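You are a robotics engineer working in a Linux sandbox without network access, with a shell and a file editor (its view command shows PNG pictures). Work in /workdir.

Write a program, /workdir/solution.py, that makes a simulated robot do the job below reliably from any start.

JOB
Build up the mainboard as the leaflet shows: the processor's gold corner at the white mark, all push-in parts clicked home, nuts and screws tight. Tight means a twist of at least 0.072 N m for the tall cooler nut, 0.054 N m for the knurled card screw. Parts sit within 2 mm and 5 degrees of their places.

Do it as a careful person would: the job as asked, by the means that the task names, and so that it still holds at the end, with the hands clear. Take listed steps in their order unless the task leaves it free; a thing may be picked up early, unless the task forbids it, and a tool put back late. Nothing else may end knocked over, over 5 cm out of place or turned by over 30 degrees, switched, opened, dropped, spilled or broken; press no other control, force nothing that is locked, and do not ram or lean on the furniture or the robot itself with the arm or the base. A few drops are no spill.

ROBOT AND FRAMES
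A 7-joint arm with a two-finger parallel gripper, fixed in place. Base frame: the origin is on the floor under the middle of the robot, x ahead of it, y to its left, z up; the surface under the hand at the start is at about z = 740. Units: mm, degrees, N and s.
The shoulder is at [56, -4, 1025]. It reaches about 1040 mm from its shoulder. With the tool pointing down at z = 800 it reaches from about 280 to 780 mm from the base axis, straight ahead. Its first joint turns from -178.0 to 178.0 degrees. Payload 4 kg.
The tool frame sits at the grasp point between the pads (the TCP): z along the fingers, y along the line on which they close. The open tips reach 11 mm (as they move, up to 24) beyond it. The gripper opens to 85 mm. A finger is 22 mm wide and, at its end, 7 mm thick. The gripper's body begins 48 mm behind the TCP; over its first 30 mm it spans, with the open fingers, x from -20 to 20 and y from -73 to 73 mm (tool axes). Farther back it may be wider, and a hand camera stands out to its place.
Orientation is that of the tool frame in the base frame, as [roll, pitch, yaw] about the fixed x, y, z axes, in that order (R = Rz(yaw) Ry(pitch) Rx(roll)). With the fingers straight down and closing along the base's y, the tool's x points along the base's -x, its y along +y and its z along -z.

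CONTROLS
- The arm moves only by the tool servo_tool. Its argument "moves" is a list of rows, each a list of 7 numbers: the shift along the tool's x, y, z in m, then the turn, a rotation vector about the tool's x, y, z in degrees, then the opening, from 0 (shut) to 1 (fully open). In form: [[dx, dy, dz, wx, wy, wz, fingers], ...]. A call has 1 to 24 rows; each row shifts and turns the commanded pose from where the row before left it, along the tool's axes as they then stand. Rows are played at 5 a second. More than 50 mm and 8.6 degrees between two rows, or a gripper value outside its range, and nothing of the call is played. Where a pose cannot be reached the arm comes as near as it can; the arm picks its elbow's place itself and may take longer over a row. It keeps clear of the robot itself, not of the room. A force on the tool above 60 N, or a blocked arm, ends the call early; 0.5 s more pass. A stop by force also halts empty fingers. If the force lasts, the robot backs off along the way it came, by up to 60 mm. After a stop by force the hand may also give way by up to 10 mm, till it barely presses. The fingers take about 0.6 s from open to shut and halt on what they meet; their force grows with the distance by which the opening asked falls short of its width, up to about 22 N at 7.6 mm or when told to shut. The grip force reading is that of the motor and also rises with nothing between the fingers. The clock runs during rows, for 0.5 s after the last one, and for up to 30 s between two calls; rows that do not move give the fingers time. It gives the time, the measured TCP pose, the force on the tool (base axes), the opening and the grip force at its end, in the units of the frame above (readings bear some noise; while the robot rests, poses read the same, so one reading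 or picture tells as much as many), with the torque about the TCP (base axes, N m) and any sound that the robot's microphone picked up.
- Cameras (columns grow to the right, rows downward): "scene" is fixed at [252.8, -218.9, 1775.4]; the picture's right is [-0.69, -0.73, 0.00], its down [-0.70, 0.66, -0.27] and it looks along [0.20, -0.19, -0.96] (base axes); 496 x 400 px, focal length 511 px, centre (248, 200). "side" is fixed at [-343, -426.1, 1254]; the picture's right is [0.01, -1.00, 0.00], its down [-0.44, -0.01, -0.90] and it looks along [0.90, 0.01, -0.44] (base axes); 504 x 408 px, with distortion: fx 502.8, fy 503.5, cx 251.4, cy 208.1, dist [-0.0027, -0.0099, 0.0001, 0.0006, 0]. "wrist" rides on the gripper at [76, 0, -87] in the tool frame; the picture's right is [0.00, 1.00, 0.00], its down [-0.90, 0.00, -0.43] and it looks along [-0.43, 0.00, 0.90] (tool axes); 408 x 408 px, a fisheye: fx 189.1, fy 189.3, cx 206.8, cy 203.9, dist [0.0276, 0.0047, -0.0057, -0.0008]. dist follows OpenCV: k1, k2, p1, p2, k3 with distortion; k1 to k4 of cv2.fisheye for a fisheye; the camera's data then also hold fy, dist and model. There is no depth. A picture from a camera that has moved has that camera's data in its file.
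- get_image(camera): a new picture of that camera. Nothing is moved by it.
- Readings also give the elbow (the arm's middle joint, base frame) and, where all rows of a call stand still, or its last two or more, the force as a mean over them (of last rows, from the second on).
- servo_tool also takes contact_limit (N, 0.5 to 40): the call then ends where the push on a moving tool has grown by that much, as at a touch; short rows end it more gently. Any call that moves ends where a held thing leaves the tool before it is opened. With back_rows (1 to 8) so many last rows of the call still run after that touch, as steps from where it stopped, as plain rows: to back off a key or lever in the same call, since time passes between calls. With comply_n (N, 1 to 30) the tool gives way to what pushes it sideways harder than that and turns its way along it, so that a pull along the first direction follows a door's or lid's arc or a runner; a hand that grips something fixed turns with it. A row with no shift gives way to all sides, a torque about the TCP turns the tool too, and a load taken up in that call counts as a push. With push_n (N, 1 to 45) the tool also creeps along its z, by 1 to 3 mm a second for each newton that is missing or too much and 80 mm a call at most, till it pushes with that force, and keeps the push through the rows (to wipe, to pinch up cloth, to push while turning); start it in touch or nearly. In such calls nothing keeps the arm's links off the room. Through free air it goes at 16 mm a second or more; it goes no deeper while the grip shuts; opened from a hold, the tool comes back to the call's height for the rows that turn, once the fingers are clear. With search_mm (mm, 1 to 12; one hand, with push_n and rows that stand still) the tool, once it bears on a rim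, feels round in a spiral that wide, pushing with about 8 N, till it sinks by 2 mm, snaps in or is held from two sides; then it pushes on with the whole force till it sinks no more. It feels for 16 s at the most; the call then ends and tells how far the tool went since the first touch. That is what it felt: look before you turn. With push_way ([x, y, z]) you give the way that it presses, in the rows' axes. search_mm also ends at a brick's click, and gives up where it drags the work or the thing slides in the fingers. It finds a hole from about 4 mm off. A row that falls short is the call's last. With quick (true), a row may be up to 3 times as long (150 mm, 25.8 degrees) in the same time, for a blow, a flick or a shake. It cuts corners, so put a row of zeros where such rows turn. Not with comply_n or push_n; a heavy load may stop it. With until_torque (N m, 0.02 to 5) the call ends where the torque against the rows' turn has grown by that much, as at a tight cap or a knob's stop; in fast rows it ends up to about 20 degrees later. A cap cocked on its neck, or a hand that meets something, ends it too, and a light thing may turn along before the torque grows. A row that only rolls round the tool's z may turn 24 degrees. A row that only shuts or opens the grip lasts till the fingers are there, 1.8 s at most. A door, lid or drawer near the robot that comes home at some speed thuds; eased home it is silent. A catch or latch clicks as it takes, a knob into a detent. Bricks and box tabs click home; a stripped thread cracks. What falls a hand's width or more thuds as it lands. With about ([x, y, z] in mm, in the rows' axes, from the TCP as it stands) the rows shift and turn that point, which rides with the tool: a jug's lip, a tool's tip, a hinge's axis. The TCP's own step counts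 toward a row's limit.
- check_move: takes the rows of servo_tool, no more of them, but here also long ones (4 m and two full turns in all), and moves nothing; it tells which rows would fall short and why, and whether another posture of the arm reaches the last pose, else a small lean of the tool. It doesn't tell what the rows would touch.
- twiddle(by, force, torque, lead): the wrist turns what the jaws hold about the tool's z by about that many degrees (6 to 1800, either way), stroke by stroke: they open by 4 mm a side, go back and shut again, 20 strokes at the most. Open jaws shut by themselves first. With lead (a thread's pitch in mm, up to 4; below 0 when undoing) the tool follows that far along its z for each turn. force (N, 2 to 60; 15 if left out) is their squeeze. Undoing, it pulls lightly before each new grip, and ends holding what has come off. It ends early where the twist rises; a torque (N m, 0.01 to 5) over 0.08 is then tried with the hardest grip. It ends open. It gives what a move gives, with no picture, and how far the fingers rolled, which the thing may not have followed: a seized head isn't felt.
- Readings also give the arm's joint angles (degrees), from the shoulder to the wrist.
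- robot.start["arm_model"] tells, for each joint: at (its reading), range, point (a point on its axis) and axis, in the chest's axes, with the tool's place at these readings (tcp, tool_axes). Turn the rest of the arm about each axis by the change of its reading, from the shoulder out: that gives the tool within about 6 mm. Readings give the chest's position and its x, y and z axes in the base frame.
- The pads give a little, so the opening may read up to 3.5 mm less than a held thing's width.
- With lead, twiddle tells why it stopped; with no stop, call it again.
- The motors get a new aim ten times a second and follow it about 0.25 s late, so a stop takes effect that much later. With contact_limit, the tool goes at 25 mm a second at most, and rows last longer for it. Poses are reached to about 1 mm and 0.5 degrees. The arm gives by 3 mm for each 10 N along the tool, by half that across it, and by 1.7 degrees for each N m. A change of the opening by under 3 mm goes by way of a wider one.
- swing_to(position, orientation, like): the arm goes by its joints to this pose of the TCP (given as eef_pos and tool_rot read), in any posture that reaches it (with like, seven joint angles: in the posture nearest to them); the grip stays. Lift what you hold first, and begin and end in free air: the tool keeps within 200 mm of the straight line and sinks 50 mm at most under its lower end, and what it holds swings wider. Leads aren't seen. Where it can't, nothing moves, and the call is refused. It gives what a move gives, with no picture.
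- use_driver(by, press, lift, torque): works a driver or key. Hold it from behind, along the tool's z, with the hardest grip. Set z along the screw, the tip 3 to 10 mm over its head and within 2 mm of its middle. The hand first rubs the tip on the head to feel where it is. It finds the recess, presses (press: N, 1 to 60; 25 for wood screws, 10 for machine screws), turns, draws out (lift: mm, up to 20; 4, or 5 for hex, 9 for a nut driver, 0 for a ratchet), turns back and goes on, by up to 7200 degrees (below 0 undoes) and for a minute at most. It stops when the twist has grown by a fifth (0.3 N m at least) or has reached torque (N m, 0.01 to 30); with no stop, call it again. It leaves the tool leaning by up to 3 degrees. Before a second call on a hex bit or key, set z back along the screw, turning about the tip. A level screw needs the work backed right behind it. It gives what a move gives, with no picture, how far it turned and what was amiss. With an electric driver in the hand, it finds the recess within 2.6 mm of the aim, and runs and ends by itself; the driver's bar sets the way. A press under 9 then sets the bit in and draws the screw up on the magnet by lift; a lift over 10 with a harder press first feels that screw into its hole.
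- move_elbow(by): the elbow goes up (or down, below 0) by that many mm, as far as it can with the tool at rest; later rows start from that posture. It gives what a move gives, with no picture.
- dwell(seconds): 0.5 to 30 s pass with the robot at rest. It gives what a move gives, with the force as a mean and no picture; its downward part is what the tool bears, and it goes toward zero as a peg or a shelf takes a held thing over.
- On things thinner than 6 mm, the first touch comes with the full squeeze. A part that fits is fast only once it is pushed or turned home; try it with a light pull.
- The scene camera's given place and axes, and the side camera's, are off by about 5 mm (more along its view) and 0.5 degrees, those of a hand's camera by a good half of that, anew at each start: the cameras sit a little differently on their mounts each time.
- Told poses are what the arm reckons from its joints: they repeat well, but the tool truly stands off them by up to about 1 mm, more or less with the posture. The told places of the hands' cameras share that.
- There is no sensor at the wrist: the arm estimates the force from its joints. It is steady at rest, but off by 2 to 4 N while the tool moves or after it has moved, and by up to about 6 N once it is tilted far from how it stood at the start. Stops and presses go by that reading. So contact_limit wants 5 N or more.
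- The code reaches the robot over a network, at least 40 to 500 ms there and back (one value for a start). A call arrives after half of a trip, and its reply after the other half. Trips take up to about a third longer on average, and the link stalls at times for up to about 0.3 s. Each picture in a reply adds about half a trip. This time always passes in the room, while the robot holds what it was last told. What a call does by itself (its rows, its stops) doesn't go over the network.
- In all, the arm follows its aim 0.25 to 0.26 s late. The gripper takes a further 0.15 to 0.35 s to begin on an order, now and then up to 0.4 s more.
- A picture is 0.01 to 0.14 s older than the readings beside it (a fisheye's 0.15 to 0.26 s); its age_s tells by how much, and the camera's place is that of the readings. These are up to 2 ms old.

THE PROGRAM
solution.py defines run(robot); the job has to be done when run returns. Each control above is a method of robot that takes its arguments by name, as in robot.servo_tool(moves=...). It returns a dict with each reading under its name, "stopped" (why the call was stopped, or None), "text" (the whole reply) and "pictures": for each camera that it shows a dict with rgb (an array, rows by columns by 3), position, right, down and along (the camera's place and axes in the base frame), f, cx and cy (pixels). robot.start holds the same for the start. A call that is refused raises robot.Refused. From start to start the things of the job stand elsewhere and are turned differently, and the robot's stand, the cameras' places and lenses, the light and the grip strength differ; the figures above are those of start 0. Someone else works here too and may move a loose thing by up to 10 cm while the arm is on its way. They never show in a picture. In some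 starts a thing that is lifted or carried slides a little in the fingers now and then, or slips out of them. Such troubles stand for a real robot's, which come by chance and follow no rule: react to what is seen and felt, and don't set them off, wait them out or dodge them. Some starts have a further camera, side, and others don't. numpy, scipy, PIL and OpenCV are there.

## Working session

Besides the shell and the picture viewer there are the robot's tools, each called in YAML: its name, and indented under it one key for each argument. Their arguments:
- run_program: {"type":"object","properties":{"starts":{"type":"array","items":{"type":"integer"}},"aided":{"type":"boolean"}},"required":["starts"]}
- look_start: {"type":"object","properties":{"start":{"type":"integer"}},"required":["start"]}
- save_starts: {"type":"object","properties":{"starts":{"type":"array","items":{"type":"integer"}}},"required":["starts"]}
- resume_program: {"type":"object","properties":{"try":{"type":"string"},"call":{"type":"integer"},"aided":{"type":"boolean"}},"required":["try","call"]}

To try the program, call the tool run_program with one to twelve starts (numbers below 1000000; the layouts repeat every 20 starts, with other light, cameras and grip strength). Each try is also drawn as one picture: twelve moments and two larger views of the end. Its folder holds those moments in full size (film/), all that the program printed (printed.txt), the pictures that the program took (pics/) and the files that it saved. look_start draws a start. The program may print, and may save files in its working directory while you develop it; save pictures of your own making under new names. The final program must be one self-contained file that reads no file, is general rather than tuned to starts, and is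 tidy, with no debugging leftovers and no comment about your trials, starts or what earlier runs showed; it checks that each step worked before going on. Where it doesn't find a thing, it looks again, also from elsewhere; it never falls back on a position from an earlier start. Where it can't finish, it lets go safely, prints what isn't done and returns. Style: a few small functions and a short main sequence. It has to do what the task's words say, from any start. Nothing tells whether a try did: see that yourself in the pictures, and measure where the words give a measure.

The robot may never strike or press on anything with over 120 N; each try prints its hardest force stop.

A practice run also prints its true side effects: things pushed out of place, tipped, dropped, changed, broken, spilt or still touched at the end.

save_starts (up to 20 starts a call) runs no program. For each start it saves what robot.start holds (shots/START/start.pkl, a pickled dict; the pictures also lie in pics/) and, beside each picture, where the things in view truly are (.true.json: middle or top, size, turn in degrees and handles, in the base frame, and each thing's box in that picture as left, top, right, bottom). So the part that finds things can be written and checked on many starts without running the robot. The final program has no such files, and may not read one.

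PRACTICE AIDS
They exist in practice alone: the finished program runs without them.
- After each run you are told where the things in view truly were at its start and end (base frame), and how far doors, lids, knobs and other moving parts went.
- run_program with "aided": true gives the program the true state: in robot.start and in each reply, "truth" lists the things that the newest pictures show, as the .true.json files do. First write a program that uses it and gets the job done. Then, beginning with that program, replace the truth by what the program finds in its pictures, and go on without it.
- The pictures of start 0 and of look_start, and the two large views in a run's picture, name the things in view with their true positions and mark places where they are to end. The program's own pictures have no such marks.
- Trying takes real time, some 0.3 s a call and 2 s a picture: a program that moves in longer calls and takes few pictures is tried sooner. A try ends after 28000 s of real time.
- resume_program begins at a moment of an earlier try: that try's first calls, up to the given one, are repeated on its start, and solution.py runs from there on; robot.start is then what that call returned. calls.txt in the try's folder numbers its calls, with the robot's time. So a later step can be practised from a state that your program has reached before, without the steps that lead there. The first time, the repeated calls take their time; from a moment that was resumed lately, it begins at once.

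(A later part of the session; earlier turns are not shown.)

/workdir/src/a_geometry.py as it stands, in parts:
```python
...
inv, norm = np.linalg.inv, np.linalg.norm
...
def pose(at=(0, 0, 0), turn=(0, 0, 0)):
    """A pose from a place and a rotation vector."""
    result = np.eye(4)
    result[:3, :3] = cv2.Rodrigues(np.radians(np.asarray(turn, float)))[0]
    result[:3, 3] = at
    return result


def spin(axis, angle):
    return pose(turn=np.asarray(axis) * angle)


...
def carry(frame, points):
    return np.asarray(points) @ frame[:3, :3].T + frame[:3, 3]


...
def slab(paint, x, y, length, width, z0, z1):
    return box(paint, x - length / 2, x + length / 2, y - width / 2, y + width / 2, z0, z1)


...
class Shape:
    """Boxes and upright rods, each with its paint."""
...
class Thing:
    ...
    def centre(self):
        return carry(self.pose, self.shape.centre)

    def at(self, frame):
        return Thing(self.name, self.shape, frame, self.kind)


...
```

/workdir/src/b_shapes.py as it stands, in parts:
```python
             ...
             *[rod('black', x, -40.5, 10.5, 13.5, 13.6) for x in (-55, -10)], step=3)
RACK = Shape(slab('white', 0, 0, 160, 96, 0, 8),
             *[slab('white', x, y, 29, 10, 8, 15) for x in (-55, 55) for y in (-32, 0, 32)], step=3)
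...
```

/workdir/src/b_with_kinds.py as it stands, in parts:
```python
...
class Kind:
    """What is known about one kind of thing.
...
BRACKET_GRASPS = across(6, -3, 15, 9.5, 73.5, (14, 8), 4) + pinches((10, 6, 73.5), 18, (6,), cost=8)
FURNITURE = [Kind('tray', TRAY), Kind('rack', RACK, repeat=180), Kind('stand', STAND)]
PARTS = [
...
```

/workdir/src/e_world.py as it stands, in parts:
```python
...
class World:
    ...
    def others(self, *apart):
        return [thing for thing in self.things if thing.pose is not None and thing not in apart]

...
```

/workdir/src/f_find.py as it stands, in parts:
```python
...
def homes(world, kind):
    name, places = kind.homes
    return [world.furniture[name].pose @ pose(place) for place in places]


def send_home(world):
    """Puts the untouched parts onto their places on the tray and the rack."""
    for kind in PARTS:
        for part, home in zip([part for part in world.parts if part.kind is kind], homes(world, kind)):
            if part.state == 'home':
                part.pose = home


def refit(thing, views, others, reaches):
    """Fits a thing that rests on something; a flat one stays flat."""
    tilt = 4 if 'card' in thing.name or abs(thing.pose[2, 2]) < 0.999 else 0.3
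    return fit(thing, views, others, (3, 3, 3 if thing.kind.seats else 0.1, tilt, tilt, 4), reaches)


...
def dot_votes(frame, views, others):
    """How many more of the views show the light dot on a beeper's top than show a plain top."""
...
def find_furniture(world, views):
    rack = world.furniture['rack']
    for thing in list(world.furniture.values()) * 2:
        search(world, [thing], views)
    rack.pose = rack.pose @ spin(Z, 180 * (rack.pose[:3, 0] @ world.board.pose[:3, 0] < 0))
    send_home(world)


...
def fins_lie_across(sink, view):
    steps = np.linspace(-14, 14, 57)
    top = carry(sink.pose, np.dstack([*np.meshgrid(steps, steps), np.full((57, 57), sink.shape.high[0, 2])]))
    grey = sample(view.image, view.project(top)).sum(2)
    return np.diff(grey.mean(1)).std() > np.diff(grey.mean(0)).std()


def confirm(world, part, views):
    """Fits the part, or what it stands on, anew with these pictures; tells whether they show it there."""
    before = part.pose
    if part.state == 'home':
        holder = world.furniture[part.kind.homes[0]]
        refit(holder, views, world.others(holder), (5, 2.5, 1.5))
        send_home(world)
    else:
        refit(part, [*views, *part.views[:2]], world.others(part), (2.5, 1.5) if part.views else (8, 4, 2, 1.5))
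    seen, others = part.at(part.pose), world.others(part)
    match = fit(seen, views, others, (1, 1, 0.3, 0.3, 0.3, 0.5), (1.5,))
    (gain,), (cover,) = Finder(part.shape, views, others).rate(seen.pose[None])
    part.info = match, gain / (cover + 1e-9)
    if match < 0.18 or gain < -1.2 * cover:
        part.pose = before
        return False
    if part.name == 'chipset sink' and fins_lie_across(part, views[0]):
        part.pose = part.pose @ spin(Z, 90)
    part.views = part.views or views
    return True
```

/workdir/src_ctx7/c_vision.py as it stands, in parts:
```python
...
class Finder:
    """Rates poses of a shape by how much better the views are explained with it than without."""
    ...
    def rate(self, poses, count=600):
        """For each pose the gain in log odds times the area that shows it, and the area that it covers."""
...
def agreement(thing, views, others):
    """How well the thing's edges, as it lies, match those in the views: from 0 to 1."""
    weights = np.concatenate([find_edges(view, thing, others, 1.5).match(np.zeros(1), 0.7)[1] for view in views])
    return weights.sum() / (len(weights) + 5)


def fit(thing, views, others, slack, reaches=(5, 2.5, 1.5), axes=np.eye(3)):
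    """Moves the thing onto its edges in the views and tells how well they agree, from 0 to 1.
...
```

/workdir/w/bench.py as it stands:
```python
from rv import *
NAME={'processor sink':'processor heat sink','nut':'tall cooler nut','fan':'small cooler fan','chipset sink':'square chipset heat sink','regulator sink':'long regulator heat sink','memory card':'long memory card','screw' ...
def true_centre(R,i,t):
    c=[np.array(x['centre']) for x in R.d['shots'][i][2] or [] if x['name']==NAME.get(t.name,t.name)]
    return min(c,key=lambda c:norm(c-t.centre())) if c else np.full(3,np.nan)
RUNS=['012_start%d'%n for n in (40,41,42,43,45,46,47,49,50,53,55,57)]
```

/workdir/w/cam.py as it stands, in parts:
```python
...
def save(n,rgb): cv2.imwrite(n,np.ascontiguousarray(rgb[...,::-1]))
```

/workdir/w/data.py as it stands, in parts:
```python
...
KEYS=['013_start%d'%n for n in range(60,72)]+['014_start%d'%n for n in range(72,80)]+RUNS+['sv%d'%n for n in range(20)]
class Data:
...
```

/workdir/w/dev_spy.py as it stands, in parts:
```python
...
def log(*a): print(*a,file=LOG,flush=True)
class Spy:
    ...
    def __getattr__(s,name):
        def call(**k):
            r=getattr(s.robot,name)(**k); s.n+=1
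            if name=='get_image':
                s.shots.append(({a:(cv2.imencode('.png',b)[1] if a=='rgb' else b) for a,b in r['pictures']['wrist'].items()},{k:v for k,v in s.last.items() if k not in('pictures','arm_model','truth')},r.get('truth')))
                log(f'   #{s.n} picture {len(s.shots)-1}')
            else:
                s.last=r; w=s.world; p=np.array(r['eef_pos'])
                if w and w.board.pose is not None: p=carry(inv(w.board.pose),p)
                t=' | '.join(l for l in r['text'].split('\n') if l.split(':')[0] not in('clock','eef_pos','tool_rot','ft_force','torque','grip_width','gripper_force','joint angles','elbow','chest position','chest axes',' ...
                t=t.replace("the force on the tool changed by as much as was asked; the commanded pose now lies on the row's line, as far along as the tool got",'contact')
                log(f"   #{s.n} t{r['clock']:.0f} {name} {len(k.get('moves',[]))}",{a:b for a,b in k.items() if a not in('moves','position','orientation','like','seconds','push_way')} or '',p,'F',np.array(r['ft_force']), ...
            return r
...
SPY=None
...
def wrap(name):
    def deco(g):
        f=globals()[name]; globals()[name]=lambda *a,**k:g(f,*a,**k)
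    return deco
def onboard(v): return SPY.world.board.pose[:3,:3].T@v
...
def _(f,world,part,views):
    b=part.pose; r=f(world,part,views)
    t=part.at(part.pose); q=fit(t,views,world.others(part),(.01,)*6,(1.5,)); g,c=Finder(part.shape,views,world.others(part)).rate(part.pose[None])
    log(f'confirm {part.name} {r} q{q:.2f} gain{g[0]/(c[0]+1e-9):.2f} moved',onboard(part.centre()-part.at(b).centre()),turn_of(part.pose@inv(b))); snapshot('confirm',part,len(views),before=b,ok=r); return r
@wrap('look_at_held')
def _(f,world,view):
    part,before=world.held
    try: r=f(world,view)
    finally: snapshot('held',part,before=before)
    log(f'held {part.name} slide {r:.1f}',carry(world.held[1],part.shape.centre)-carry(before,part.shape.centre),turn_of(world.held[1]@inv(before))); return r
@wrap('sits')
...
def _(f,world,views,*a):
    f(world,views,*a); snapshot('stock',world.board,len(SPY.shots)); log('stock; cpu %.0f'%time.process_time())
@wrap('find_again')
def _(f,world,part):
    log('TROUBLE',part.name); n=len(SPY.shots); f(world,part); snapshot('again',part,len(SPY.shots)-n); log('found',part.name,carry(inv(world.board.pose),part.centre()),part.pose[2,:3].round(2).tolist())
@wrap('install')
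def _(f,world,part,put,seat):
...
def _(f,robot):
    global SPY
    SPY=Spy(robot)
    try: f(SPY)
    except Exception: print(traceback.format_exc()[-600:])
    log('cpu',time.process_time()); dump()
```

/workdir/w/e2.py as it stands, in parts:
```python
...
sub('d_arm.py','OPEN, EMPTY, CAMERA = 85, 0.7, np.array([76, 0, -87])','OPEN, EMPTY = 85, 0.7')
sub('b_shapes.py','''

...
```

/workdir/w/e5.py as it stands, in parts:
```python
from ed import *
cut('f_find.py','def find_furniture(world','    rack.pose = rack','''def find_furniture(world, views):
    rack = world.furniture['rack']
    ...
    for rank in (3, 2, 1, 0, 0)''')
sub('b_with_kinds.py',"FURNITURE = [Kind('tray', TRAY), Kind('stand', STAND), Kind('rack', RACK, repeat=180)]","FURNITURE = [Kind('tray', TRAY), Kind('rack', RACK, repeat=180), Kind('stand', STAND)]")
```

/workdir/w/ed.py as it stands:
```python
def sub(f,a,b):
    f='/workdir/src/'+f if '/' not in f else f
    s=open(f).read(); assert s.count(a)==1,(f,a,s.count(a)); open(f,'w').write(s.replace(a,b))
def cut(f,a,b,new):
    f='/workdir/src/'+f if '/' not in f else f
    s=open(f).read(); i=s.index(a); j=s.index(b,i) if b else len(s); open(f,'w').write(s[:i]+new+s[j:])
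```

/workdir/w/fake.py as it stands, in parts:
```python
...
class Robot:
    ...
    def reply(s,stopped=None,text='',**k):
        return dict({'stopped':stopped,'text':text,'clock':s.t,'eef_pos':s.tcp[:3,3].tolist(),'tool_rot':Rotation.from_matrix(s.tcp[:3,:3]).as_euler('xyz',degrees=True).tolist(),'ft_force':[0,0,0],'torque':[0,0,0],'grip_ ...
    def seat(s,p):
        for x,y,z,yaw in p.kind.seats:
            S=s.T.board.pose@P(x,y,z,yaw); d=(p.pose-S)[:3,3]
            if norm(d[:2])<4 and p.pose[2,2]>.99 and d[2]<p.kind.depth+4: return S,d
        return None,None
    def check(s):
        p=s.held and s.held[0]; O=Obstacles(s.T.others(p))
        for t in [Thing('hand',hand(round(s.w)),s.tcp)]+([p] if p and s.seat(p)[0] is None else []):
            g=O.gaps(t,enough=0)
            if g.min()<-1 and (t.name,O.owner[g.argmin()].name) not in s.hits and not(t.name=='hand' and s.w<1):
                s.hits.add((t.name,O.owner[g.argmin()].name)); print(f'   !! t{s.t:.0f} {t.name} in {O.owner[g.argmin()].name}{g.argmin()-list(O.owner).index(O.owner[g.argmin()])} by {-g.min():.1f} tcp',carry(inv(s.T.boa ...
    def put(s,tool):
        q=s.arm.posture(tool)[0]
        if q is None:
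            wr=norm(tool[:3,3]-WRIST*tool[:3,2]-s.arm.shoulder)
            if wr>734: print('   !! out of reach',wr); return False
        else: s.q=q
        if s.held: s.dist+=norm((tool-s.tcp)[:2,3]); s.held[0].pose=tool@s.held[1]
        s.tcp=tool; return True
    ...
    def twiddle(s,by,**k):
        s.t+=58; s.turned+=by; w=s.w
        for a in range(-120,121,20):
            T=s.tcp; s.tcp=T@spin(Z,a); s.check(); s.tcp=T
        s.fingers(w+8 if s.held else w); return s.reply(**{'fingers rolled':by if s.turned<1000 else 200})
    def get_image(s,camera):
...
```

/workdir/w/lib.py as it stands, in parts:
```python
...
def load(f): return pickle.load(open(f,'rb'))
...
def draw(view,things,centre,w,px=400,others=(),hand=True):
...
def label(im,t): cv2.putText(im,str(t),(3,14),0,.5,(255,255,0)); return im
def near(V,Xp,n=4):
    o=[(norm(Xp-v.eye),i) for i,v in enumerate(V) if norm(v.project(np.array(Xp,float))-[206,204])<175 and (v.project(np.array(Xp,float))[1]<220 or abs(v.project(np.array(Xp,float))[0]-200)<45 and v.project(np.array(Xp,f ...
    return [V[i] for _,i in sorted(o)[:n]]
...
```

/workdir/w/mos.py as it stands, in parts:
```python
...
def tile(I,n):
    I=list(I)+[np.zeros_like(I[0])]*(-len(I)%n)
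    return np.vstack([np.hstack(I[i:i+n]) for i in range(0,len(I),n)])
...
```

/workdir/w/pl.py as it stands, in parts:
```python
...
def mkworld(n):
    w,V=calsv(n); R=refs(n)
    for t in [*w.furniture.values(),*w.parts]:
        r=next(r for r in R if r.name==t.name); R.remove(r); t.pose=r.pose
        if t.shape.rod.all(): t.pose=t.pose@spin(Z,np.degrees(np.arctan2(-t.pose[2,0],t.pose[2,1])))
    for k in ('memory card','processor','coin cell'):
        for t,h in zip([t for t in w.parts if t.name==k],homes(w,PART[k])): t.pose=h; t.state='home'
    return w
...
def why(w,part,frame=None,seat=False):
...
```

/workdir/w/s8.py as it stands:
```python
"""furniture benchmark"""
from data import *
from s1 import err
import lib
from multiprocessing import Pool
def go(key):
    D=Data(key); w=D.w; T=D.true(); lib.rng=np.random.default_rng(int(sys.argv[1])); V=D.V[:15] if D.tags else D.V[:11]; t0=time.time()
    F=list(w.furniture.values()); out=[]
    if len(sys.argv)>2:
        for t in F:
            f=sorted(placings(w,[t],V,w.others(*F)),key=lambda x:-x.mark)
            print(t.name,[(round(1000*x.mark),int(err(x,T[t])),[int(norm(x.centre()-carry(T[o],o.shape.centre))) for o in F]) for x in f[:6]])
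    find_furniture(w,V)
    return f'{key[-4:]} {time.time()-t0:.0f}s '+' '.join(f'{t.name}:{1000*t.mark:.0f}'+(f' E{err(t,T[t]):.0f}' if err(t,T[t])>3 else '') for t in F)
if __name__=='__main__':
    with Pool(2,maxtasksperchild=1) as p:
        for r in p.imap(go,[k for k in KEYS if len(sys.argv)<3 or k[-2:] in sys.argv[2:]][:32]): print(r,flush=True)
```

```bash
cd /workdir/w; export OMP_NUM_THREADS=1 OPENBLAS_NUM_THREADS=1; (python3 s8.py 0 > /tmp/s8.out 2>&1 &) ; cat > v10.py <<'E'
from data import *
ims=[]
for k,name in [(60,'processor'),(63,'processor'),(77,'processor'),(79,'processor'),(63,'coin cell'),(66,'coin cell'),(72,'memory card'),(78,'processor sink')]:
    key=[a for a in KEYS if a.endswith('start%d'%k)][0]; D=Data(key); w=D.w
    for t,(n,p,*_) in zip([*w.furniture.values(),*w.parts],sorted(load(f'/tmp/stock_{key}.pkl'),key=lambda r:{'tray':-3,'rack':-2,'stand':-1}.get(r[0],0))): assert t.name==n; t.pose=p
    conf=load(f'/tmp/conf_{key}.pkl'); print(k,[(c[0][:6],c[1],np.round(c[2],2).tolist(),round(c[3],1),round(c[5],1)) for c in conf if c[0]==name])
    i=[i for i,p in enumerate(w.parts) if p.name==name][-1]; p=w.parts[i]; v=D.V[D.tags['hover',i][0]]
    ims.append(label(draw(v,[p]+[w.furniture['tray']]*(name!='processor sink'),p.centre(),2*p.shape.radius+50,400,w.others(p)),k))
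save('t.png',tile(ims,4))
E
python3 v10.py
```

```text
60 [('proces', False, [0.16, -0.51], np.float64(0.0), np.float64(1.3))]
63 [('proces', False, [0.16, -0.79], np.float64(0.0), np.float64(1.3))]
77 [('proces', False, [0.17, -0.21], np.float64(0.0), np.float64(1.6))]
79 [('proces', False, [0.12, 0.13], np.float64(0.0), np.float64(1.5))]
63 [('coin c', False, [0.39, -1.26], np.float64(0.0), np.float64(2.0))]
66 [('coin c', False, [0.48, -1.22], np.float64(0.0), np.float64(1.4))]
72 [('memory', False, [0.11, 1.36], np.float64(0.0), np.float64(0.8))]
78 [('proces', False, [0.04, -0.72], np.float64(0.0), np.float64(1.4))]
```

View /workdir/w/t.png

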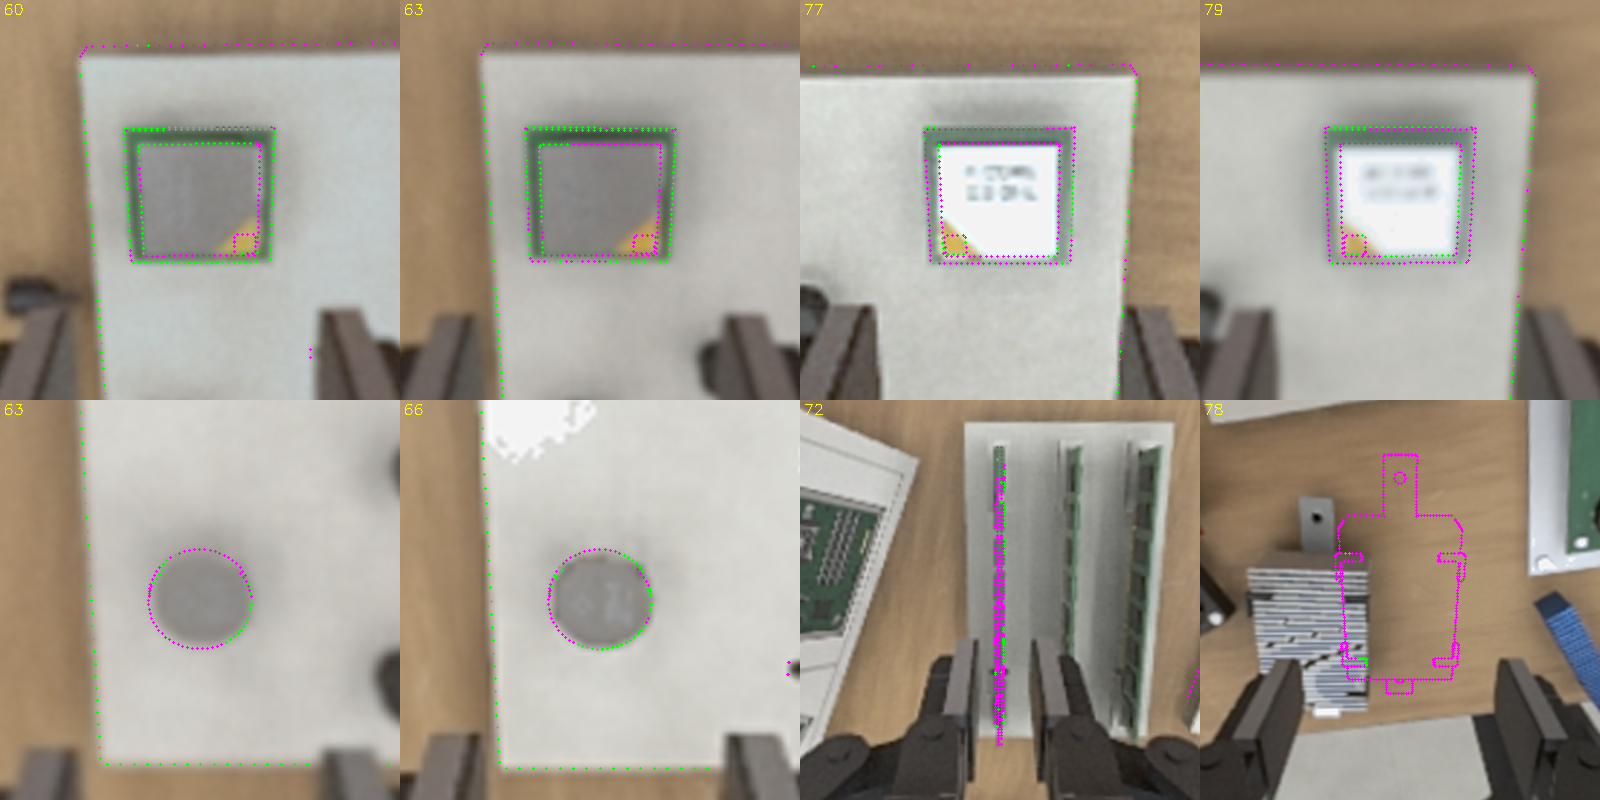

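```bash
cd /workdir/w; export OMP_NUM_THREADS=1 OPENBLAS_NUM_THREADS=1; cat > v11.py <<'E'
from data import *
NAME.update({'coin cell':'coin cell battery'})
R={}
for key in KEYS[:20]:
    if key[-2:] in('62','70','68'): continue
    D=Data(key); w=D.w
    for t,(n,p,*_) in zip([w.furniture[k] for k in('tray','stand','rack')]+w.parts,load(f'/tmp/stock_{key}.pkl')): assert t.name==n,(t.name,n); t.pose=p
    for i,p in enumerate(w.parts):
        if p.state=='home' and D.tags.get(('hover',i)):
            j=D.tags['hover',i][0]; v=D.V[j]; H=w.furniture[p.kind.homes[0]]; h0=H.pose
            c=[np.array(x['centre']) for s in D.R.d['shots'][:3] for x in s[2] or []]; send_home(w); tc=min(c,key=lambda c:norm(c-p.centre())); res=[]
            def rec(q=0): res.append([*(h0[:3,:3].T@(p.centre()-tc))[:2],q])
            rec(); q=fit(p,[v],w.others(p),(1.5,1.5,.05,.05,.05,1),(4,2,1.5)); rec(q); send_home(w)
            refit(H,[v],w.others(H),(5,2.5,1.5)); send_home(w); rec(); H.pose=h0
            refit(H,[v]+near(D.V[:15],H.centre(),3),w.others(H),(2.5,1.5)); send_home(w); rec()
            q=fit(p,[v],w.others(p),(1,1,.05,.05,.05,.7),(2.5,1.5)); rec(q); H.pose=h0; send_home(w)
            R.setdefault(p.name,[]).append(res)
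for n,a in R.items():
    a=np.array(a); print(n,len(a))
    for k,l in enumerate(['stock','part','holder','holder+','holder+part']): print('  ',l,'mean',a[:,k,:2].mean(0),'sd',a[:,k,:2].std(0),'max',abs(a[:,k,:2]).max(0),'q',np.sort(a[:,k,2])[:3])
E
python3 v11.py; cat /tmp/s8.out
```

```text
processor 17
   stock mean [-0.02 -0.15] sd [0.55 0.98] max [1.08 3.39] q [0. 0. 0.]
   part mean [0.19 0.05] sd [0.54 0.51] max [1.43 1.04] q [0.23 0.25 0.32]
   holder mean [-1.88  0.1 ] sd [1.05 0.87] max [3.14 2.67] q [0. 0. 0.]
   holder+ mean [-0.01 -0.17] sd [0.45 0.53] max [0.89 0.97] q [0. 0. 0.]
   holder+part mean [0.12 0.05] sd [0.54 0.51] max [1.38 1.01] q [0.23 0.25 0.32]
coin cell 17
   stock mean [-0.07  0.42] sd [0.53 1.05] max [1.2  2.86] q [0. 0. 0.]
   part mean [ 0.13 -0.08] sd [0.57 0.88] max [1.11 1.94] q [0.35 0.38 0.39]
   holder mean [-0.05  0.42] sd [0.54 1.02] max [1.17 2.68] q [0. 0. 0.]
   holder+ mean [-0.01  0.39] sd [0.43 0.58] max [0.67 1.51] q [0. 0. 0.]
   holder+part mean [0.17 0.16] sd [0.51 0.68] max [0.93 1.65] q [0.34 0.35 0.38]
memory card 17
   stock mean [ 0.05 -0.16] sd [0.64 0.48] max [1.8  0.99] q [0. 0. 0.]
   part mean [-0.15 -0.28] sd [0.51 0.42] max [1.08 0.95] q [0.13 0.2  0.22]
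   holder mean [ 0.07 -0.18] sd [0.64 0.48] max [1.82 1.01] q [0. 0. 0.]
   holder+ mean [-0.2  -0.38] sd [0.58 0.44] max [1.61 1.35] q [0. 0. 0.]
   holder+part mean [-0.26 -0.3 ] sd [0.49 0.37] max [1.47 0.96] q [0.14 0.21 0.21]
rt60 15s tray:393 rack:360 stand:150
rt61 12s tray:565 rack:371 stand:157
rt62 10s tray:520 rack:123 stand:183
rt63 9s tray:459 rack:225 stand:231
rt64 9s tray:517 rack:228 stand:280
rt65 9s tray:402 rack:218 stand:248
rt66 12s tray:570 rack:397 stand:264
rt67 11s tray:400 rack:305 stand:209
rt68 14s tray:530 rack:559 stand:110
rt69 13s tray:498 rack:182 stand:237
rt70 14s tray:569 rack:314 stand:235
rt71 14s tray:548 rack:298 stand:231
rt72 13s tray:566 rack:421 stand:297
rt73 14s tray:599 rack:351 stand:359
rt74 13s tray:397 rack:461 stand:103
```

```bash
cd /workdir/w; python3 - <<'E'
from data import *
M={}
for f in sorted(glob.glob('/tmp/conf_*.pkl')):
    if f[-6:-4] in('68','62','70'): continue
    for c in load(f):
        M.setdefault(c[0],[[],[]]); M[c[0]][0].append(c[2][0]); M[c[0]][1]+=[(round(r[1][0],2),round(r[1][1],1),a) for a,r in enumerate(c[6])]
for n,(t,f) in M.items(): print(n,np.sort(t)[:3],[tuple(map(float,x)) for x in sorted(f)[-5:]])
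E
cat /tmp/s8.out | tail -n +16
```

```text
processor [0.12 0.16 0.16] []
beeper [0.33 0.39 0.39] [(0.16, -0.5, 3.0), (0.17, -1.2, 2.0), (0.17, -0.6, 1.0), (0.23, -1.0, 3.0), (0.28, -1.3, 2.0)]
coin cell [0.34 0.38 0.39] []
regulator sink [0.29 0.37 0.39] [(0.14, -1.5, 2.0), (0.2, 2.8, 2.0), (0.28, 3.6, 0.0), (0.3, 3.4, 0.0), (0.33, 3.6, 0.0)]
chipset sink [0.34 0.36 0.37] [(0.17, 3.4, 0.0), (0.18, 2.1, 0.0), (0.19, 2.9, 0.0), (0.27, 2.9, 0.0), (0.29, 2.8, 0.0)]
memory card [0.11 0.21 0.22] []
processor sink [0.04 0.38 0.39] [(0.14, 2.6, 0.0), (0.16, 1.8, 2.0), (0.17, 2.5, 0.0), (0.18, 2.6, 0.0), (0.23, 2.4, 0.0)]
nut [0.28 0.35 0.37] [(0.16, -0.8, 3.0), (0.16, -0.5, 0.0), (0.18, -1.1, 2.0), (0.19, -1.4, 2.0), (0.2, -0.3, 3.0)]
fan [0.41 0.41 0.44] [(0.13, 1.4, 1.0), (0.13, 2.4, 0.0), (0.14, -0.6, 2.0), (0.15, 2.4, 0.0), (0.19, -0.5, 3.0)]
network card [0.28 0.32 0.34] [(0.12, 1.5, 0.0), (0.13, 0.3, 2.0), (0.15, 2.5, 0.0), (0.16, 2.3, 0.0), (0.21, 1.4, 0.0)]
graphics card [0.21 0.31 0.33] [(0.16, 3.0, 0.0), (0.18, 2.0, 2.0), (0.22, 3.6, 0.0), (0.23, 1.3, 0.0), (0.25, 3.2, 0.0)]
screw [0.36 0.41 0.49] [(0.13, -0.6, 2.0), (0.13, -0.2, 3.0), (0.15, 0.4, 1.0), (0.16, 0.5, 0.0), (0.17, -0.1, 0.0)]
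rt75 13s tray:460 rack:256 stand:394
rt76 10s tray:585 rack:396 stand:201
rt77 9s tray:650 rack:387 stand:275
rt78 9s tray:530 rack:231 stand:269
rt79 9s tray:391 rack:161 E534 stand:47 E530
```

```bash
cd /workdir/w; export OMP_NUM_THREADS=1 OPENBLAS_NUM_THREADS=1; pkill -f s8.py; cat > e6.py <<'E'
from ed import *
cut('b_shapes.py',"RACK = Shape(","POSTS =",'''RACK_BASE = slab('white', 0, 0, 160, 96, 0, 8), *[slab('white', x, y, 29, 10, 8, 15) for x in (-55, 55) for y in (-32, 0, 32)]
RACK = Shape(*RACK_BASE, step=3)
FULL_RACK = Shape(*RACK_BASE, *[slab('green', 0, y, 133, 1.4, 11, 38) for y in (-32, 0, 32)],
                  *[slab('black', 0, y, 120, 3.6, 19, 32) for y in (-32, 0, 32)], step=3)
''')
sub('b_with_kinds.py',"Kind('rack', RACK, repeat=180)","Kind('rack', FULL_RACK, repeat=180)")
sub('f_find.py',"    rack.pose = rack.pose @ spin(Z, 180 *","    rack.shape, rack.pose = RACK, rack.pose @ spin(Z, 180 *")
cut('f_find.py','def confirm(',None,'''def confirm(world, part, views):
    """Fits the part, or what it stands on, anew with these pictures; tells whether they show it there."""
    fitted = world.furniture[part.kind.homes[0]] if part.state == 'home' else part
    before = fitted.pose
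    refit(fitted, [*views, *fitted.views[:2]], world.others(fitted), (2.5, 1.5) if fitted.views else (8, 4, 2, 1.5))
    send_home(world)
    match = fit(part.at(part.pose), views, world.others(part), (1, 1, 0.3, 0.3, 0.3, 0.5), (1.5,))
    if match < (0.25 if fitted is part else 0.1):
        fitted.pose = before
        return False
    if part.name == 'chipset sink' and fins_lie_across(part, views[0]):
        part.pose = part.pose @ spin(Z, 90)
    fitted.views = fitted.views or views
    return True
''')
E
python3 e6.py; time python3 s8.py 1
```

```text
rt60 9s tray:407 rack:82 stand:157
rt61 10s tray:575 rack:84 stand:159
rt62 11s tray:529 rack:54 stand:193
rt63 10s tray:465 rack:45 stand:248
rt64 10s tray:528 rack:51 stand:303
rt65 10s tray:405 rack:41 stand:244
rt66 10s tray:575 rack:82 stand:267
rt67 10s tray:394 rack:73 stand:202
rt68 11s tray:541 rack:97 stand:112
rt69 10s tray:508 rack:54 stand:260
rt70 10s tray:581 rack:78 stand:209
rt71 9s tray:570 rack:83 stand:232
rt72 10s tray:578 rack:87 stand:267
rt73 10s tray:620 rack:75 stand:342
rt74 10s tray:407 rack:69 stand:111
rt75 9s tray:465 rack:63 stand:386
rt76 9s tray:586 rack:88 stand:185
rt77 10s tray:659 rack:90 stand:288
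rt78 10s tray:548 rack:52 stand:290
rt79 9s tray:392 rack:55 stand:305
rt40 8s tray:503 rack:71 stand:163
rt41 8s tray:687 rack:82 stand:184
rt42 7s tray:666 rack:83 stand:202
rt43 7s tray:495 rack:54 stand:284
rt45 8s tray:572 rack:77 stand:333
rt46 8s tray:574 rack:67 stand:286
rt47 9s tray:484 rack:99 stand:298
rt49 8s tray:569 rack:61 stand:235
rt50 9s tray:496 rack:48 stand:225
rt53 8s tray:612 rack:78 stand:293
rt55 8s tray:575 rack:83 stand:414
rt57 8s tray:580 rack:92 stand:286
real	2m40.065s
user	4m43.957s
sys	0m28.135s
```

```bash
cd /workdir/w; export OMP_NUM_THREADS=1 OPENBLAS_NUM_THREADS=1; cat > e7.py <<'E'
from ed import *
sub('f_find.py','''    if match < (0.25 if fitted is part else 0.1):
''','''    upended = part.name == 'beeper' and part.pose[2, 2] > 0.9 and dot_votes(part.pose, views, world.others(part)) < 0
    if upended or match < (0.25 if fitted is part else 0.1):
''')
F='/workdir/w/dev_spy.py'
cut(F,"@wrap('install')","_plan=",'''@wrap('insert')
def _(f,world,part,put):
    log('INSTALL',part.name,'seat tool at',carry(inv(world.board.pose),put.tool[:3,3]),'z',onboard(put.tool[:3,2]).round(2).tolist()); r=f(world,part,put); log('entered',r); return r
@wrap('fasten')
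def _(f,world,part,put,seat):
    f(world,part,put,seat); log('DONE',part.name,'t%.0f'%SPY.last['clock'])
_print=print
def print(*a,**k):
    _print(*a,**k)
    if 'file' not in k: log('SAID',*a)
class Cap(Exception): pass
CAP=3000
''')
sub(F,"            r=getattr(s.robot,name)(**k); s.n+=1\n","""            if s.last['clock']>CAP: raise Cap('time cap')
            try: r=getattr(s.robot,name)(**k); s.n+=1
            except s.Refused as e: log('   REFUSED',name,str(e)[:200]); raise
""")
sub(F,"    except Exception: print(traceback.format_exc()[-600:])\n    log('cpu'","    except Cap: print('CAP; not done:',[p.name for p in SPY.world.parts if p.state!='seated'])\n    except Exception: print(traceback.format_exc()[-600:])\n    print('t%.0f'%SPY.last['clock']); log('cpu'")
sub(F,"    b=part.pose; r=f(world,part,views)\n    t=part.at(part.pose); q=fit(t,views,world.others(part),(.01,)*6,(1.5,)); g,c=Finder(part.shape,views,world.others(part)).rate(part.pose[None])\n    log(f'confirm {part.name} {r} q{q:.2f} gain{g[0]/(c[0]+1e-9):.2f} moved'","    b=part.pose; r=f(world,part,views)\n    q=fit(part.at(part.pose),views,world.others(part),(1,1,.3,.3,.3,.5),(1.5,))\n    log(f'confirm {part.name} {r} q{q:.2f} moved'")
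sub(F,"    log(f'held {part.name} slide {r:.1f}',","    log(f'held {part.name} slide {r:.1f} q{agreement(part,[view],world.others(part)):.2f}',")
sub(F,"log('stock; cpu %.0f'%time.process_time())","log('stock; cpu %.0f'%time.process_time(),[(t.name[:4],round(1000*t.mark)) for t in world.things if t.mark])")
sub(F,"part.pose[2,:3].round(2).tolist())\n@wrap('insert')","part.pose[2,:3].round(2).tolist(),'mark %.0f'%(1000*part.mark))\n@wrap('insert')")
F='/workdir/w/fake.py'
sub(F,"d[2]<p.kind.depth+4","d[2]<p.kind.depths[0]+4")
sub(F,"return s.reply(**{'fingers rolled':by if s.turned<1000 else 200})","return s.reply('the twist rose' if s.turned>2000 else None,**{'fingers rolled':by})")
sub(F,"s.seat(p)[0] is None else [])","s.seat(p)[0] is None else [])")
E
python3 e7.py
(timeout 560 python3 fake.py 1 dev_spy.py > /tmp/f1.out 2>&1 &); timeout 560 python3 fake.py 0 slip=fan,processor move=beeper dev_spy.py 2>&1 | cut -c1-200; cat /tmp/f1.out | cut -c1-200
```

```text
   ** beeper now at [161.8  55.3   7.3] [ 0.  0. -1.]
   ** processor now at [235.7  42.7   2.4] [0. 0. 1.]
the part slipped out of the hand; looking again
   t353 processor released at [ 0.1  0.2 -0.3] tilt 0.9 yaw 0.0
   t389 beeper put down 0.2 over the table [ 0. -0. -1.]
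   t424 beeper put down 0.4 over the table [ 0. -0. -1.]
   t475 beeper put down 0.4 over the table [ 0. -0. -1.]
   !! t529 beeper in table0 by 1.3 tcp [462.5  35.3  25.7]
   t530 beeper put down 0.5 over the table [-0.3  0.9  0. ]
   t564 beeper put down 0.1 over the table [-0.3  0.9 -0. ]
   t603 beeper put down 0.2 over the table [-0.3  0.9 -0. ]
   t641 beeper put down 0.4 over the table [-0.3  0.9 -0. ]
   t683 beeper put down 0.2 over the table [-0.3  0.9 -0. ]
   t721 beeper put down 0.4 over the table [-0.3  0.9  0. ]
   t772 beeper put down 0.3 over the table [-0.3  0.9  0. ]
   t825 beeper put down 0.4 over the table [ 0. -0.  1.]
   !! t858 network card in board67 by 4.7 tcp [ -36.3 -143.    41.5]
   t871 network card put down 0.2 over the table [0. 1. 0.]
   t908 beeper released at [ 0.   0.1 -0.1] tilt 0.4 yaw 4.1
   t928 coin cell released at [-0.5  0.1 -0.3] tilt 1.5 yaw -0.1
   t946 regulator sink released at [-0.2  0.1 -0. ] tilt 0.5 yaw 0.2
   t979 chipset sink released at [-0.   0.1 -0.5] tilt 0.3 yaw -89.9
   !! t989 memory card in rack4 by 4.0 tcp [238.  102.8  48.7]
   t1002 memory card released at [ 0.2  0.3 -0.4] tilt 1.1 yaw 0.2
   t1035 memory card released at [ 0.4 -0.  -0.3] tilt 0.2 yaw 0.1
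   t1069 memory card released at [-0.  -0.2 -0.2] tilt 0.2 yaw -0.0
   t1098 processor sink released at [-0.2 -0.  -0.4] tilt 0.4 yaw -0.1
   t1206 nut released at [ 0.   0.2 -0.2] tilt 0.9 yaw -7.9
   t1345 nut released at [ 0.5  0.2 -0.2] tilt 0.5 yaw -9.2
   ** fan now at [-313.8  -20.3   24.7] [1. 0. 0.]
the part slipped out of the hand; looking again
   t1486 fan put down -0.1 over the table [ 1.  0. -0.]
   t1531 fan released at [ 0.4  0.1 -0.2] tilt 0.4 yaw 0.0
   t1567 network card released at [ 0.1 -0.4 -0.3] tilt 0.4 yaw 0.4
   t1600 graphics card released at [ 0.2  0.6 -0.4] tilt 0.2 yaw 0.1
   t1691 screw released at [ 0.1  0.1 -0. ] tilt 0.2 yaw 8.3
   t1769 screw put down 0.6 over the table [-0.  0.  1.]
   t1872 screw released at [ 0.2  0.3 -0.3] tilt 0.6 yaw -0.0
t1934
sim 1934 s, real 271 s
   t259 processor released at [ 0.6  0.2 -0.2] tilt 0.4 yaw -0.1
   t296 beeper put down 0.4 over the table [-0. -0.  1.]
   t356 beeper released at [-0.2 -0.1 -0.1] tilt 0.3 yaw -0.1
   t377 coin cell released at [-0.6 -0.  -0.5] tilt 0.7 yaw -0.1
   t402 regulator sink released at [ 0.2  0.2 -0. ] tilt 0.4 yaw -0.1
   t440 chipset sink released at [ 0.1  0.1 -0.2] tilt 0.7 yaw 0.3
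   !! t450 memory card in rack4 by 4.0 tcp [291.1  81.8  48.8]
   t464 memory card released at [ 0.4  0.4 -0.4] tilt 1.3 yaw 0.1
   t497 memory card released at [ 0.1  0.8 -0.4] tilt 1.5 yaw -0.1
   t530 memory card released at [-0.2 -0.  -0.4] tilt 0.3 yaw -0.1
   t562 processor sink released at [ 0.1  0.1 -0.3] tilt 0.2 yaw -0.0
   t665 nut released at [ 0.   0.1 -0.2] tilt 0.8 yaw 3.0
   t804 nut released at [ 0.3  0.  -0.3] tilt 0.6 yaw -9.6
   t884 network card put down -0.5 over the table [0. 1. 0.]
   t918 fan released at [-0.2  0.1 -0.4] tilt 0.4 yaw 0.1
   t960 network card released at [-0.1  0.3 -0.1] tilt 0.2 yaw -0.2
there is no way to grasp the graphics card; looking again
there is no way to grasp the graphics card; looking again
there is no way to grasp the graphics card; looking again
there is no way to grasp the graphics card; looking again
there is no way to grasp the graphics card; looking again
there is no way to grasp the graphics card; looking again
there is no way to grasp the graphics card; looking again
Stopped: there is no way to grasp the graphics card. Not done: graphics card, screw, screw
t1238
sim 1238 s, real 168 s
```

```bash
cd /workdir/w; grep "PLAN beeper\|confirm beeper\|held beeper" /tmp/fk0/log.txt | cut -c1-200; grep "PLAN\|found\|stock" /tmp/fk1/log.txt | tail -22 | cut -c1-220;  python3 - <<'E'
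from pl import *
w=mkworld(1); p=[p for p in w.parts if p.name=='graphics card'][0]; print(carry(inv(w.board.pose),p.centre()),p.pose[2,:3]); print(why(w,p))
E
```

```text
PLAN beeper [161.9  55.4   7.3] up [-0.0, 0.0, -1.0] -> [210.   39.2   7.4] cost 0.0+0.3+0.3 w12.0 z [0.0, 0.0, -1.0] out 0 [] cpu 11
confirm beeper True q0.78 moved [ 0.2 -0.   0.1] [-0.  0.  0.]
held beeper slide 0.3 q0.62 [-0.3  0.  -0.1] [ 0.  -0.1  0. ]
confirm beeper True q0.80 moved [ 0.1  0.1 -0.4] [ 0.1  0.  -0. ]
PLAN beeper [210.1  39.3   7.3] up [0.0, -0.0, -1.0] -> [398.   -0.3   7.4] cost 0.0+0.3+0.3 w12.0 z [-0.0, -0.0, -1.0] out 0 [] cpu 10
confirm beeper True q0.89 moved [-0.   0.  -0.1] [ 0.1 -0.  -0. ]
held beeper slide 0.2 q0.60 [-0.2 -0.  -0.1] [ 0.   0.1 -0. ]
confirm beeper True q0.83 moved [ 0.1 -0.1 -0.5] [ 0.  0. -0.]
PLAN beeper [398.1  -0.4   7.3] up [-0.0, -0.0, -1.0] -> [404.7  24.5   7.4] cost 0.0+0.3+0.3 w12.0 z [0.0, -0.0, -1.0] out 0 [] cpu 9
confirm beeper True q0.80 moved [ 0.   0.  -0.2] [-0.  0.  0.]
held beeper slide 0.2 q0.61 [-0.1 -0.1 -0.1] [ 0.   0.5 -0. ]
confirm beeper True q0.83 moved [ 0.1  0.1 -0.5] [-0.  0. -0.]
PLAN beeper [404.7  24.6   7.3] up [0.0, -0.0, -1.0] -> [465.   53.8   6. ] cost 2.2+2.3+2.2 w12.0 z [0.32, 0.63, -0.71] out 0 [] cpu 10
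confirm beeper True q0.88 moved [-0.  -0.  -0.2] [-0.   0.1 -0. ]
held beeper slide 0.2 q0.66 [-0.2 -0.  -0. ] [-0.   0.4 -0. ]
confirm beeper True q0.77 moved [ 0.1  0.1 -0.5] [ 1.5  1.2 -0.2]
PLAN beeper [465.   53.9   6.2] up [-0.0, 1.0, -0.03] -> [432.5  45.2   6. ] cost 2.5+0.5+0.5 w12.0 z [0.03, 0.22, -0.97] out 0 [] cpu 9
confirm beeper True q0.46 moved [-0.  -0.1 -0.3] [-0.4 -0.3 -0.3]
held beeper slide 0.5 q0.54 [-0.3 -0.1 -0.2] [ 0.   3.  -0.1]
confirm beeper True q0.72 moved [ 0.2 -0.1 -0.4] [-1.1  1.3 -0.5]
PLAN beeper [432.7  45.2   6.2] up [-0.0, 1.0, 0.03] -> [456.4  45.1   6. ] cost 2.5+0.5+0.5 w12.0 z [0.29, -0.03, -0.96] out 0 [] cpu 8
confirm beeper True q0.46 moved [-0.   0.  -0.2] [ 0.1 -0.1 -0.1]
held beeper slide 0.4 q0.47 [-0.3  0.2 -0.1] [-0.  -0.3  0.1]
confirm beeper True q0.80 moved [ 0.2  0.6 -0.3] [ 4.4 -0.2  1.7]
PLAN beeper [456.6  45.7   6.5] up [-0.0, 1.0, -0.08] -> [427.8   2.7   6. ] cost 2.5+0.4+0.5 w12.0 z [0.13, 0.13, -0.98] out 0 [] cpu 8
confirm beeper True q0.47 moved [-0.  -0.  -0.4] [ 0.6 -0.   0.2]
held beeper slide 0.6 q0.51 [-0.4  0.1 -0.2] [-0.   2.7  0.1]
confirm beeper True q0.77 moved [ 0.4  0.  -0.4] [-0.   0.1 -0.4]
PLAN beeper [428.1   2.7   6. ] up [0.0, 1.0, 0.0] -> [415.2  18.6   6. ] cost 1.7+0.5+0.5 w12.0 z [0.0, -0.0, -1.0] out 0 [] cpu 8
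confirm beeper True q0.66 moved [-0. -0.  0.] [-0.4  1.2 -0.1]
held beeper slide 0.2 q0.55 [-0.  -0.1 -0.1] [-0.  -0.9  0. ]
confirm beeper True q0.70 moved [ 0.1  0.1 -0.5] [ 0.2  1.3 -0.2]
PLAN beeper [415.3  18.8   6.1] up [-0.0, 1.0, -0.02] -> [395.2  26.6   6. ] cost 1.7+0.6+0.5 w12.0 z [0.01, -0.02, -1.0] out 0 [] cpu 9
confirm beeper True q0.65 moved [ 0.1 -0.  -0.2] [-0.1 -0.4 -0.2]
held beeper slide 0.2 q0.54 [-0.  -0.1 -0.1] [ 0.  -0.2 -0. ]
confirm beeper True q0.73 moved [ 0.1  0.1 -0.6] [-0.1  0.6  0.7]
PLAN beeper [395.3  26.8   6. ] up [-0.0, 1.0, -0.01] -> [399.2  29.    6. ] cost 1.7+0.5+0.5 w12.0 z [0.01, -0.01, -1.0] out 0 [] cpu 9
confirm beeper True q0.81 moved [ 0.   0.  -0.3] [-0.   0.1 -0.4]
held beeper slide 0.2 q0.63 [-0.1 -0.  -0.2] [0.  0.1 0. ]
confirm beeper True q0.77 moved [ 0.   0.  -0.4] [0.5 1.8 0.3]
PLAN beeper [399.2  29.    6.2] up [0.0, 1.0, 0.03] -> [427.2 -64.1   7.4] cost 2.2+1.5+2.0 w12.0 z [-0.34, 0.59, -0.73] out 0 [] cpu 7
confirm beeper True q0.64 moved [-0.   0.  -0.3] [-0.1 -0.3 -0. ]
held beeper slide 0.2 q0.48 [-0.  -0.1 -0.1] [-0.  -1.2 -0. ]
confirm beeper True q0.63 moved [ 0.3  0.1 -0.2] [-0.1  0.  -0. ]
PLAN beeper [427.5 -64.    7.3] up [0.0, -0.0, 1.0] -> seat cost 0.0+0.3+12.6 w12.0 z [0.0, 0.0, -1.0] out 0 ['network card'] cpu 11
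PLAN beeper [427.5 -64.    7.3] up [0.0, -0.0, 1.0] -> seat cost 0.0+0.3+0.6 w12.0 z [0.0, 0.0, -1.0] out 0 [] cpu 1
confirm beeper True q0.56 moved [ 0.  -0.   0.1] [-0.1 -0.  -0. ]
held beeper slide 0.2 q0.50 [-0.2 -0.1  0. ] [ 0.1  0.2 -0. ]
PLAN regulator sink [-317.1 -136.4   11.1] up [0.0, -0.01, 1.0] -> seat cost 0.0+0.3+0.5 w14.0 z [-0.0, 0.01, -1.0] out 0 [] cpu 0
PLAN chipset sink [-336.2  190.7    8.4] up [0.01, -0.0, 1.0] -> seat cost 1.2+0.3+0.3 w35.0 z [0.27, 0.32, -0.91] out 0 [] cpu 0
PLAN chipset sink [-336.2  190.7    8.5] up [-0.0, -0.01, 1.0] -> seat cost 1.2+0.3+0.3 w35.0 z [0.27, 0.32, -0.91] out 0 [] cpu 0
PLAN chipset sink [-336.2  190.7    8.5] up [-0.01, 0.0, 1.0] -> seat cost 1.2+0.3+0.3 w35.0 z [0.27, 0.32, -0.91] out 0 [] cpu 0
PLAN chipset sink [-336.2  190.7    8.5] up [0.01, 0.01, 1.0] -> seat cost 1.2+0.3+0.3 w35.0 z [0.27, 0.32, -0.91] out 0 [] cpu 0
PLAN memory card [291.2  80.7  23.2] up [-0.0, -0.01, 1.0] -> seat cost 0.0+0.4+0.3 w3.6 z [-0.0, -0.01, -1.0] out 0 [] cpu 0
PLAN memory card [292.8 113.2  22.7] up [-0.0, -0.02, 1.0] -> seat cost 0.6+0.3+3.5 w3.6 z [0.2, -0.03, -0.98] out 0 [] cpu 0
PLAN memory card [294.7 145.2  21.9] up [-0.0, -0.02, 1.0] -> seat cost 1.8+0.3+3.5 w3.6 z [0.58, -0.05, -0.81] out 0 [] cpu 0
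PLAN processor sink [-178.5 -154.9   17.1] up [-0.0, 0.0, 1.0] -> seat cost 0.0+0.4+0.3 w52.0 z [-0.0, 0.0, -1.0] out 0 [] cpu 0
PLAN nut [ 156.2 -183.2   19. ] up [-0.0, -0.01, 1.0] -> seat cost 0.0+0.3+0.3 w15.7 z [0.01, 0.0, -1.0] out 0 [] cpu 1
PLAN nut [ 228.3 -194.4   19. ] up [-0.0, -0.0, 1.0] -> seat cost 0.0+0.3+0.3 w15.7 z [0.0, 0.0, -1.0] out 0 [] cpu 1
PLAN fan [-334.8   -9.9    7.6] up [0.0, -0.0, 1.0] -> seat cost 0.0+12.4+0.4 w49.4 z [0.0, -0.0, -1.0] out 0 ['network card'] cpu 0
PLAN network card [-288.5   33.6   20. ] up [-0.07, 1.0, 0.01] -> [-327.1 -210.3    8.2] cost 1.0+0.3+0.3 w16.1 z [-0.07, 0.0, -1.0] out 0 [] cpu 3
PLAN fan [-334.8   -9.9    7.6] up [0.0, -0.0, 1.0] -> seat cost 0.0+0.4+0.4 w49.4 z [0.0, -0.0, -1.0] out 0 [] cpu 0
PLAN network card [-326.9 -210.3    8.7] up [0.03, 1.0, 0.0] -> seat cost 0.8+0.6+0.3 w1.6 z [0.26, 0.97, 0.01] out 0 [] cpu 0
found graphics card [-155.    33.7   16.6] [0.02, 1.0, -0.05] mark 544
found graphics card [-155.    33.7   16.6] [0.02, 1.0, -0.05] mark 538
found graphics card [-155.    33.7   16.6] [0.02, 1.0, -0.05] mark 535
found graphics card [-155.    33.7   16.6] [0.02, 1.0, -0.05] mark 532
found graphics card [-155.    33.7   16.6] [0.02, 1.0, -0.05] mark 536
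found graphics card [-155.    33.7   16.6] [0.02, 1.0, -0.05] mark 536
found graphics card [-155.    33.7   16.6] [0.02, 1.0, -0.05] mark 536
[-155.     33.76   16.71] [ 0.02  1.   -0.05]
{'reach': 657, 'closed table0': 221, 'closed stand11': 8, 'closed board5': 20, 'closed stand0': 184, 'closed board13': 19, 'closed board2': 85, 'closed board1': 2, 'closed board0': 41, 'closed board3': 5, 'closed stand4': 2, 'closed stand3': 3, 'closed stand12': 10, 'closed stand10': 11, 'OK': 16}
```

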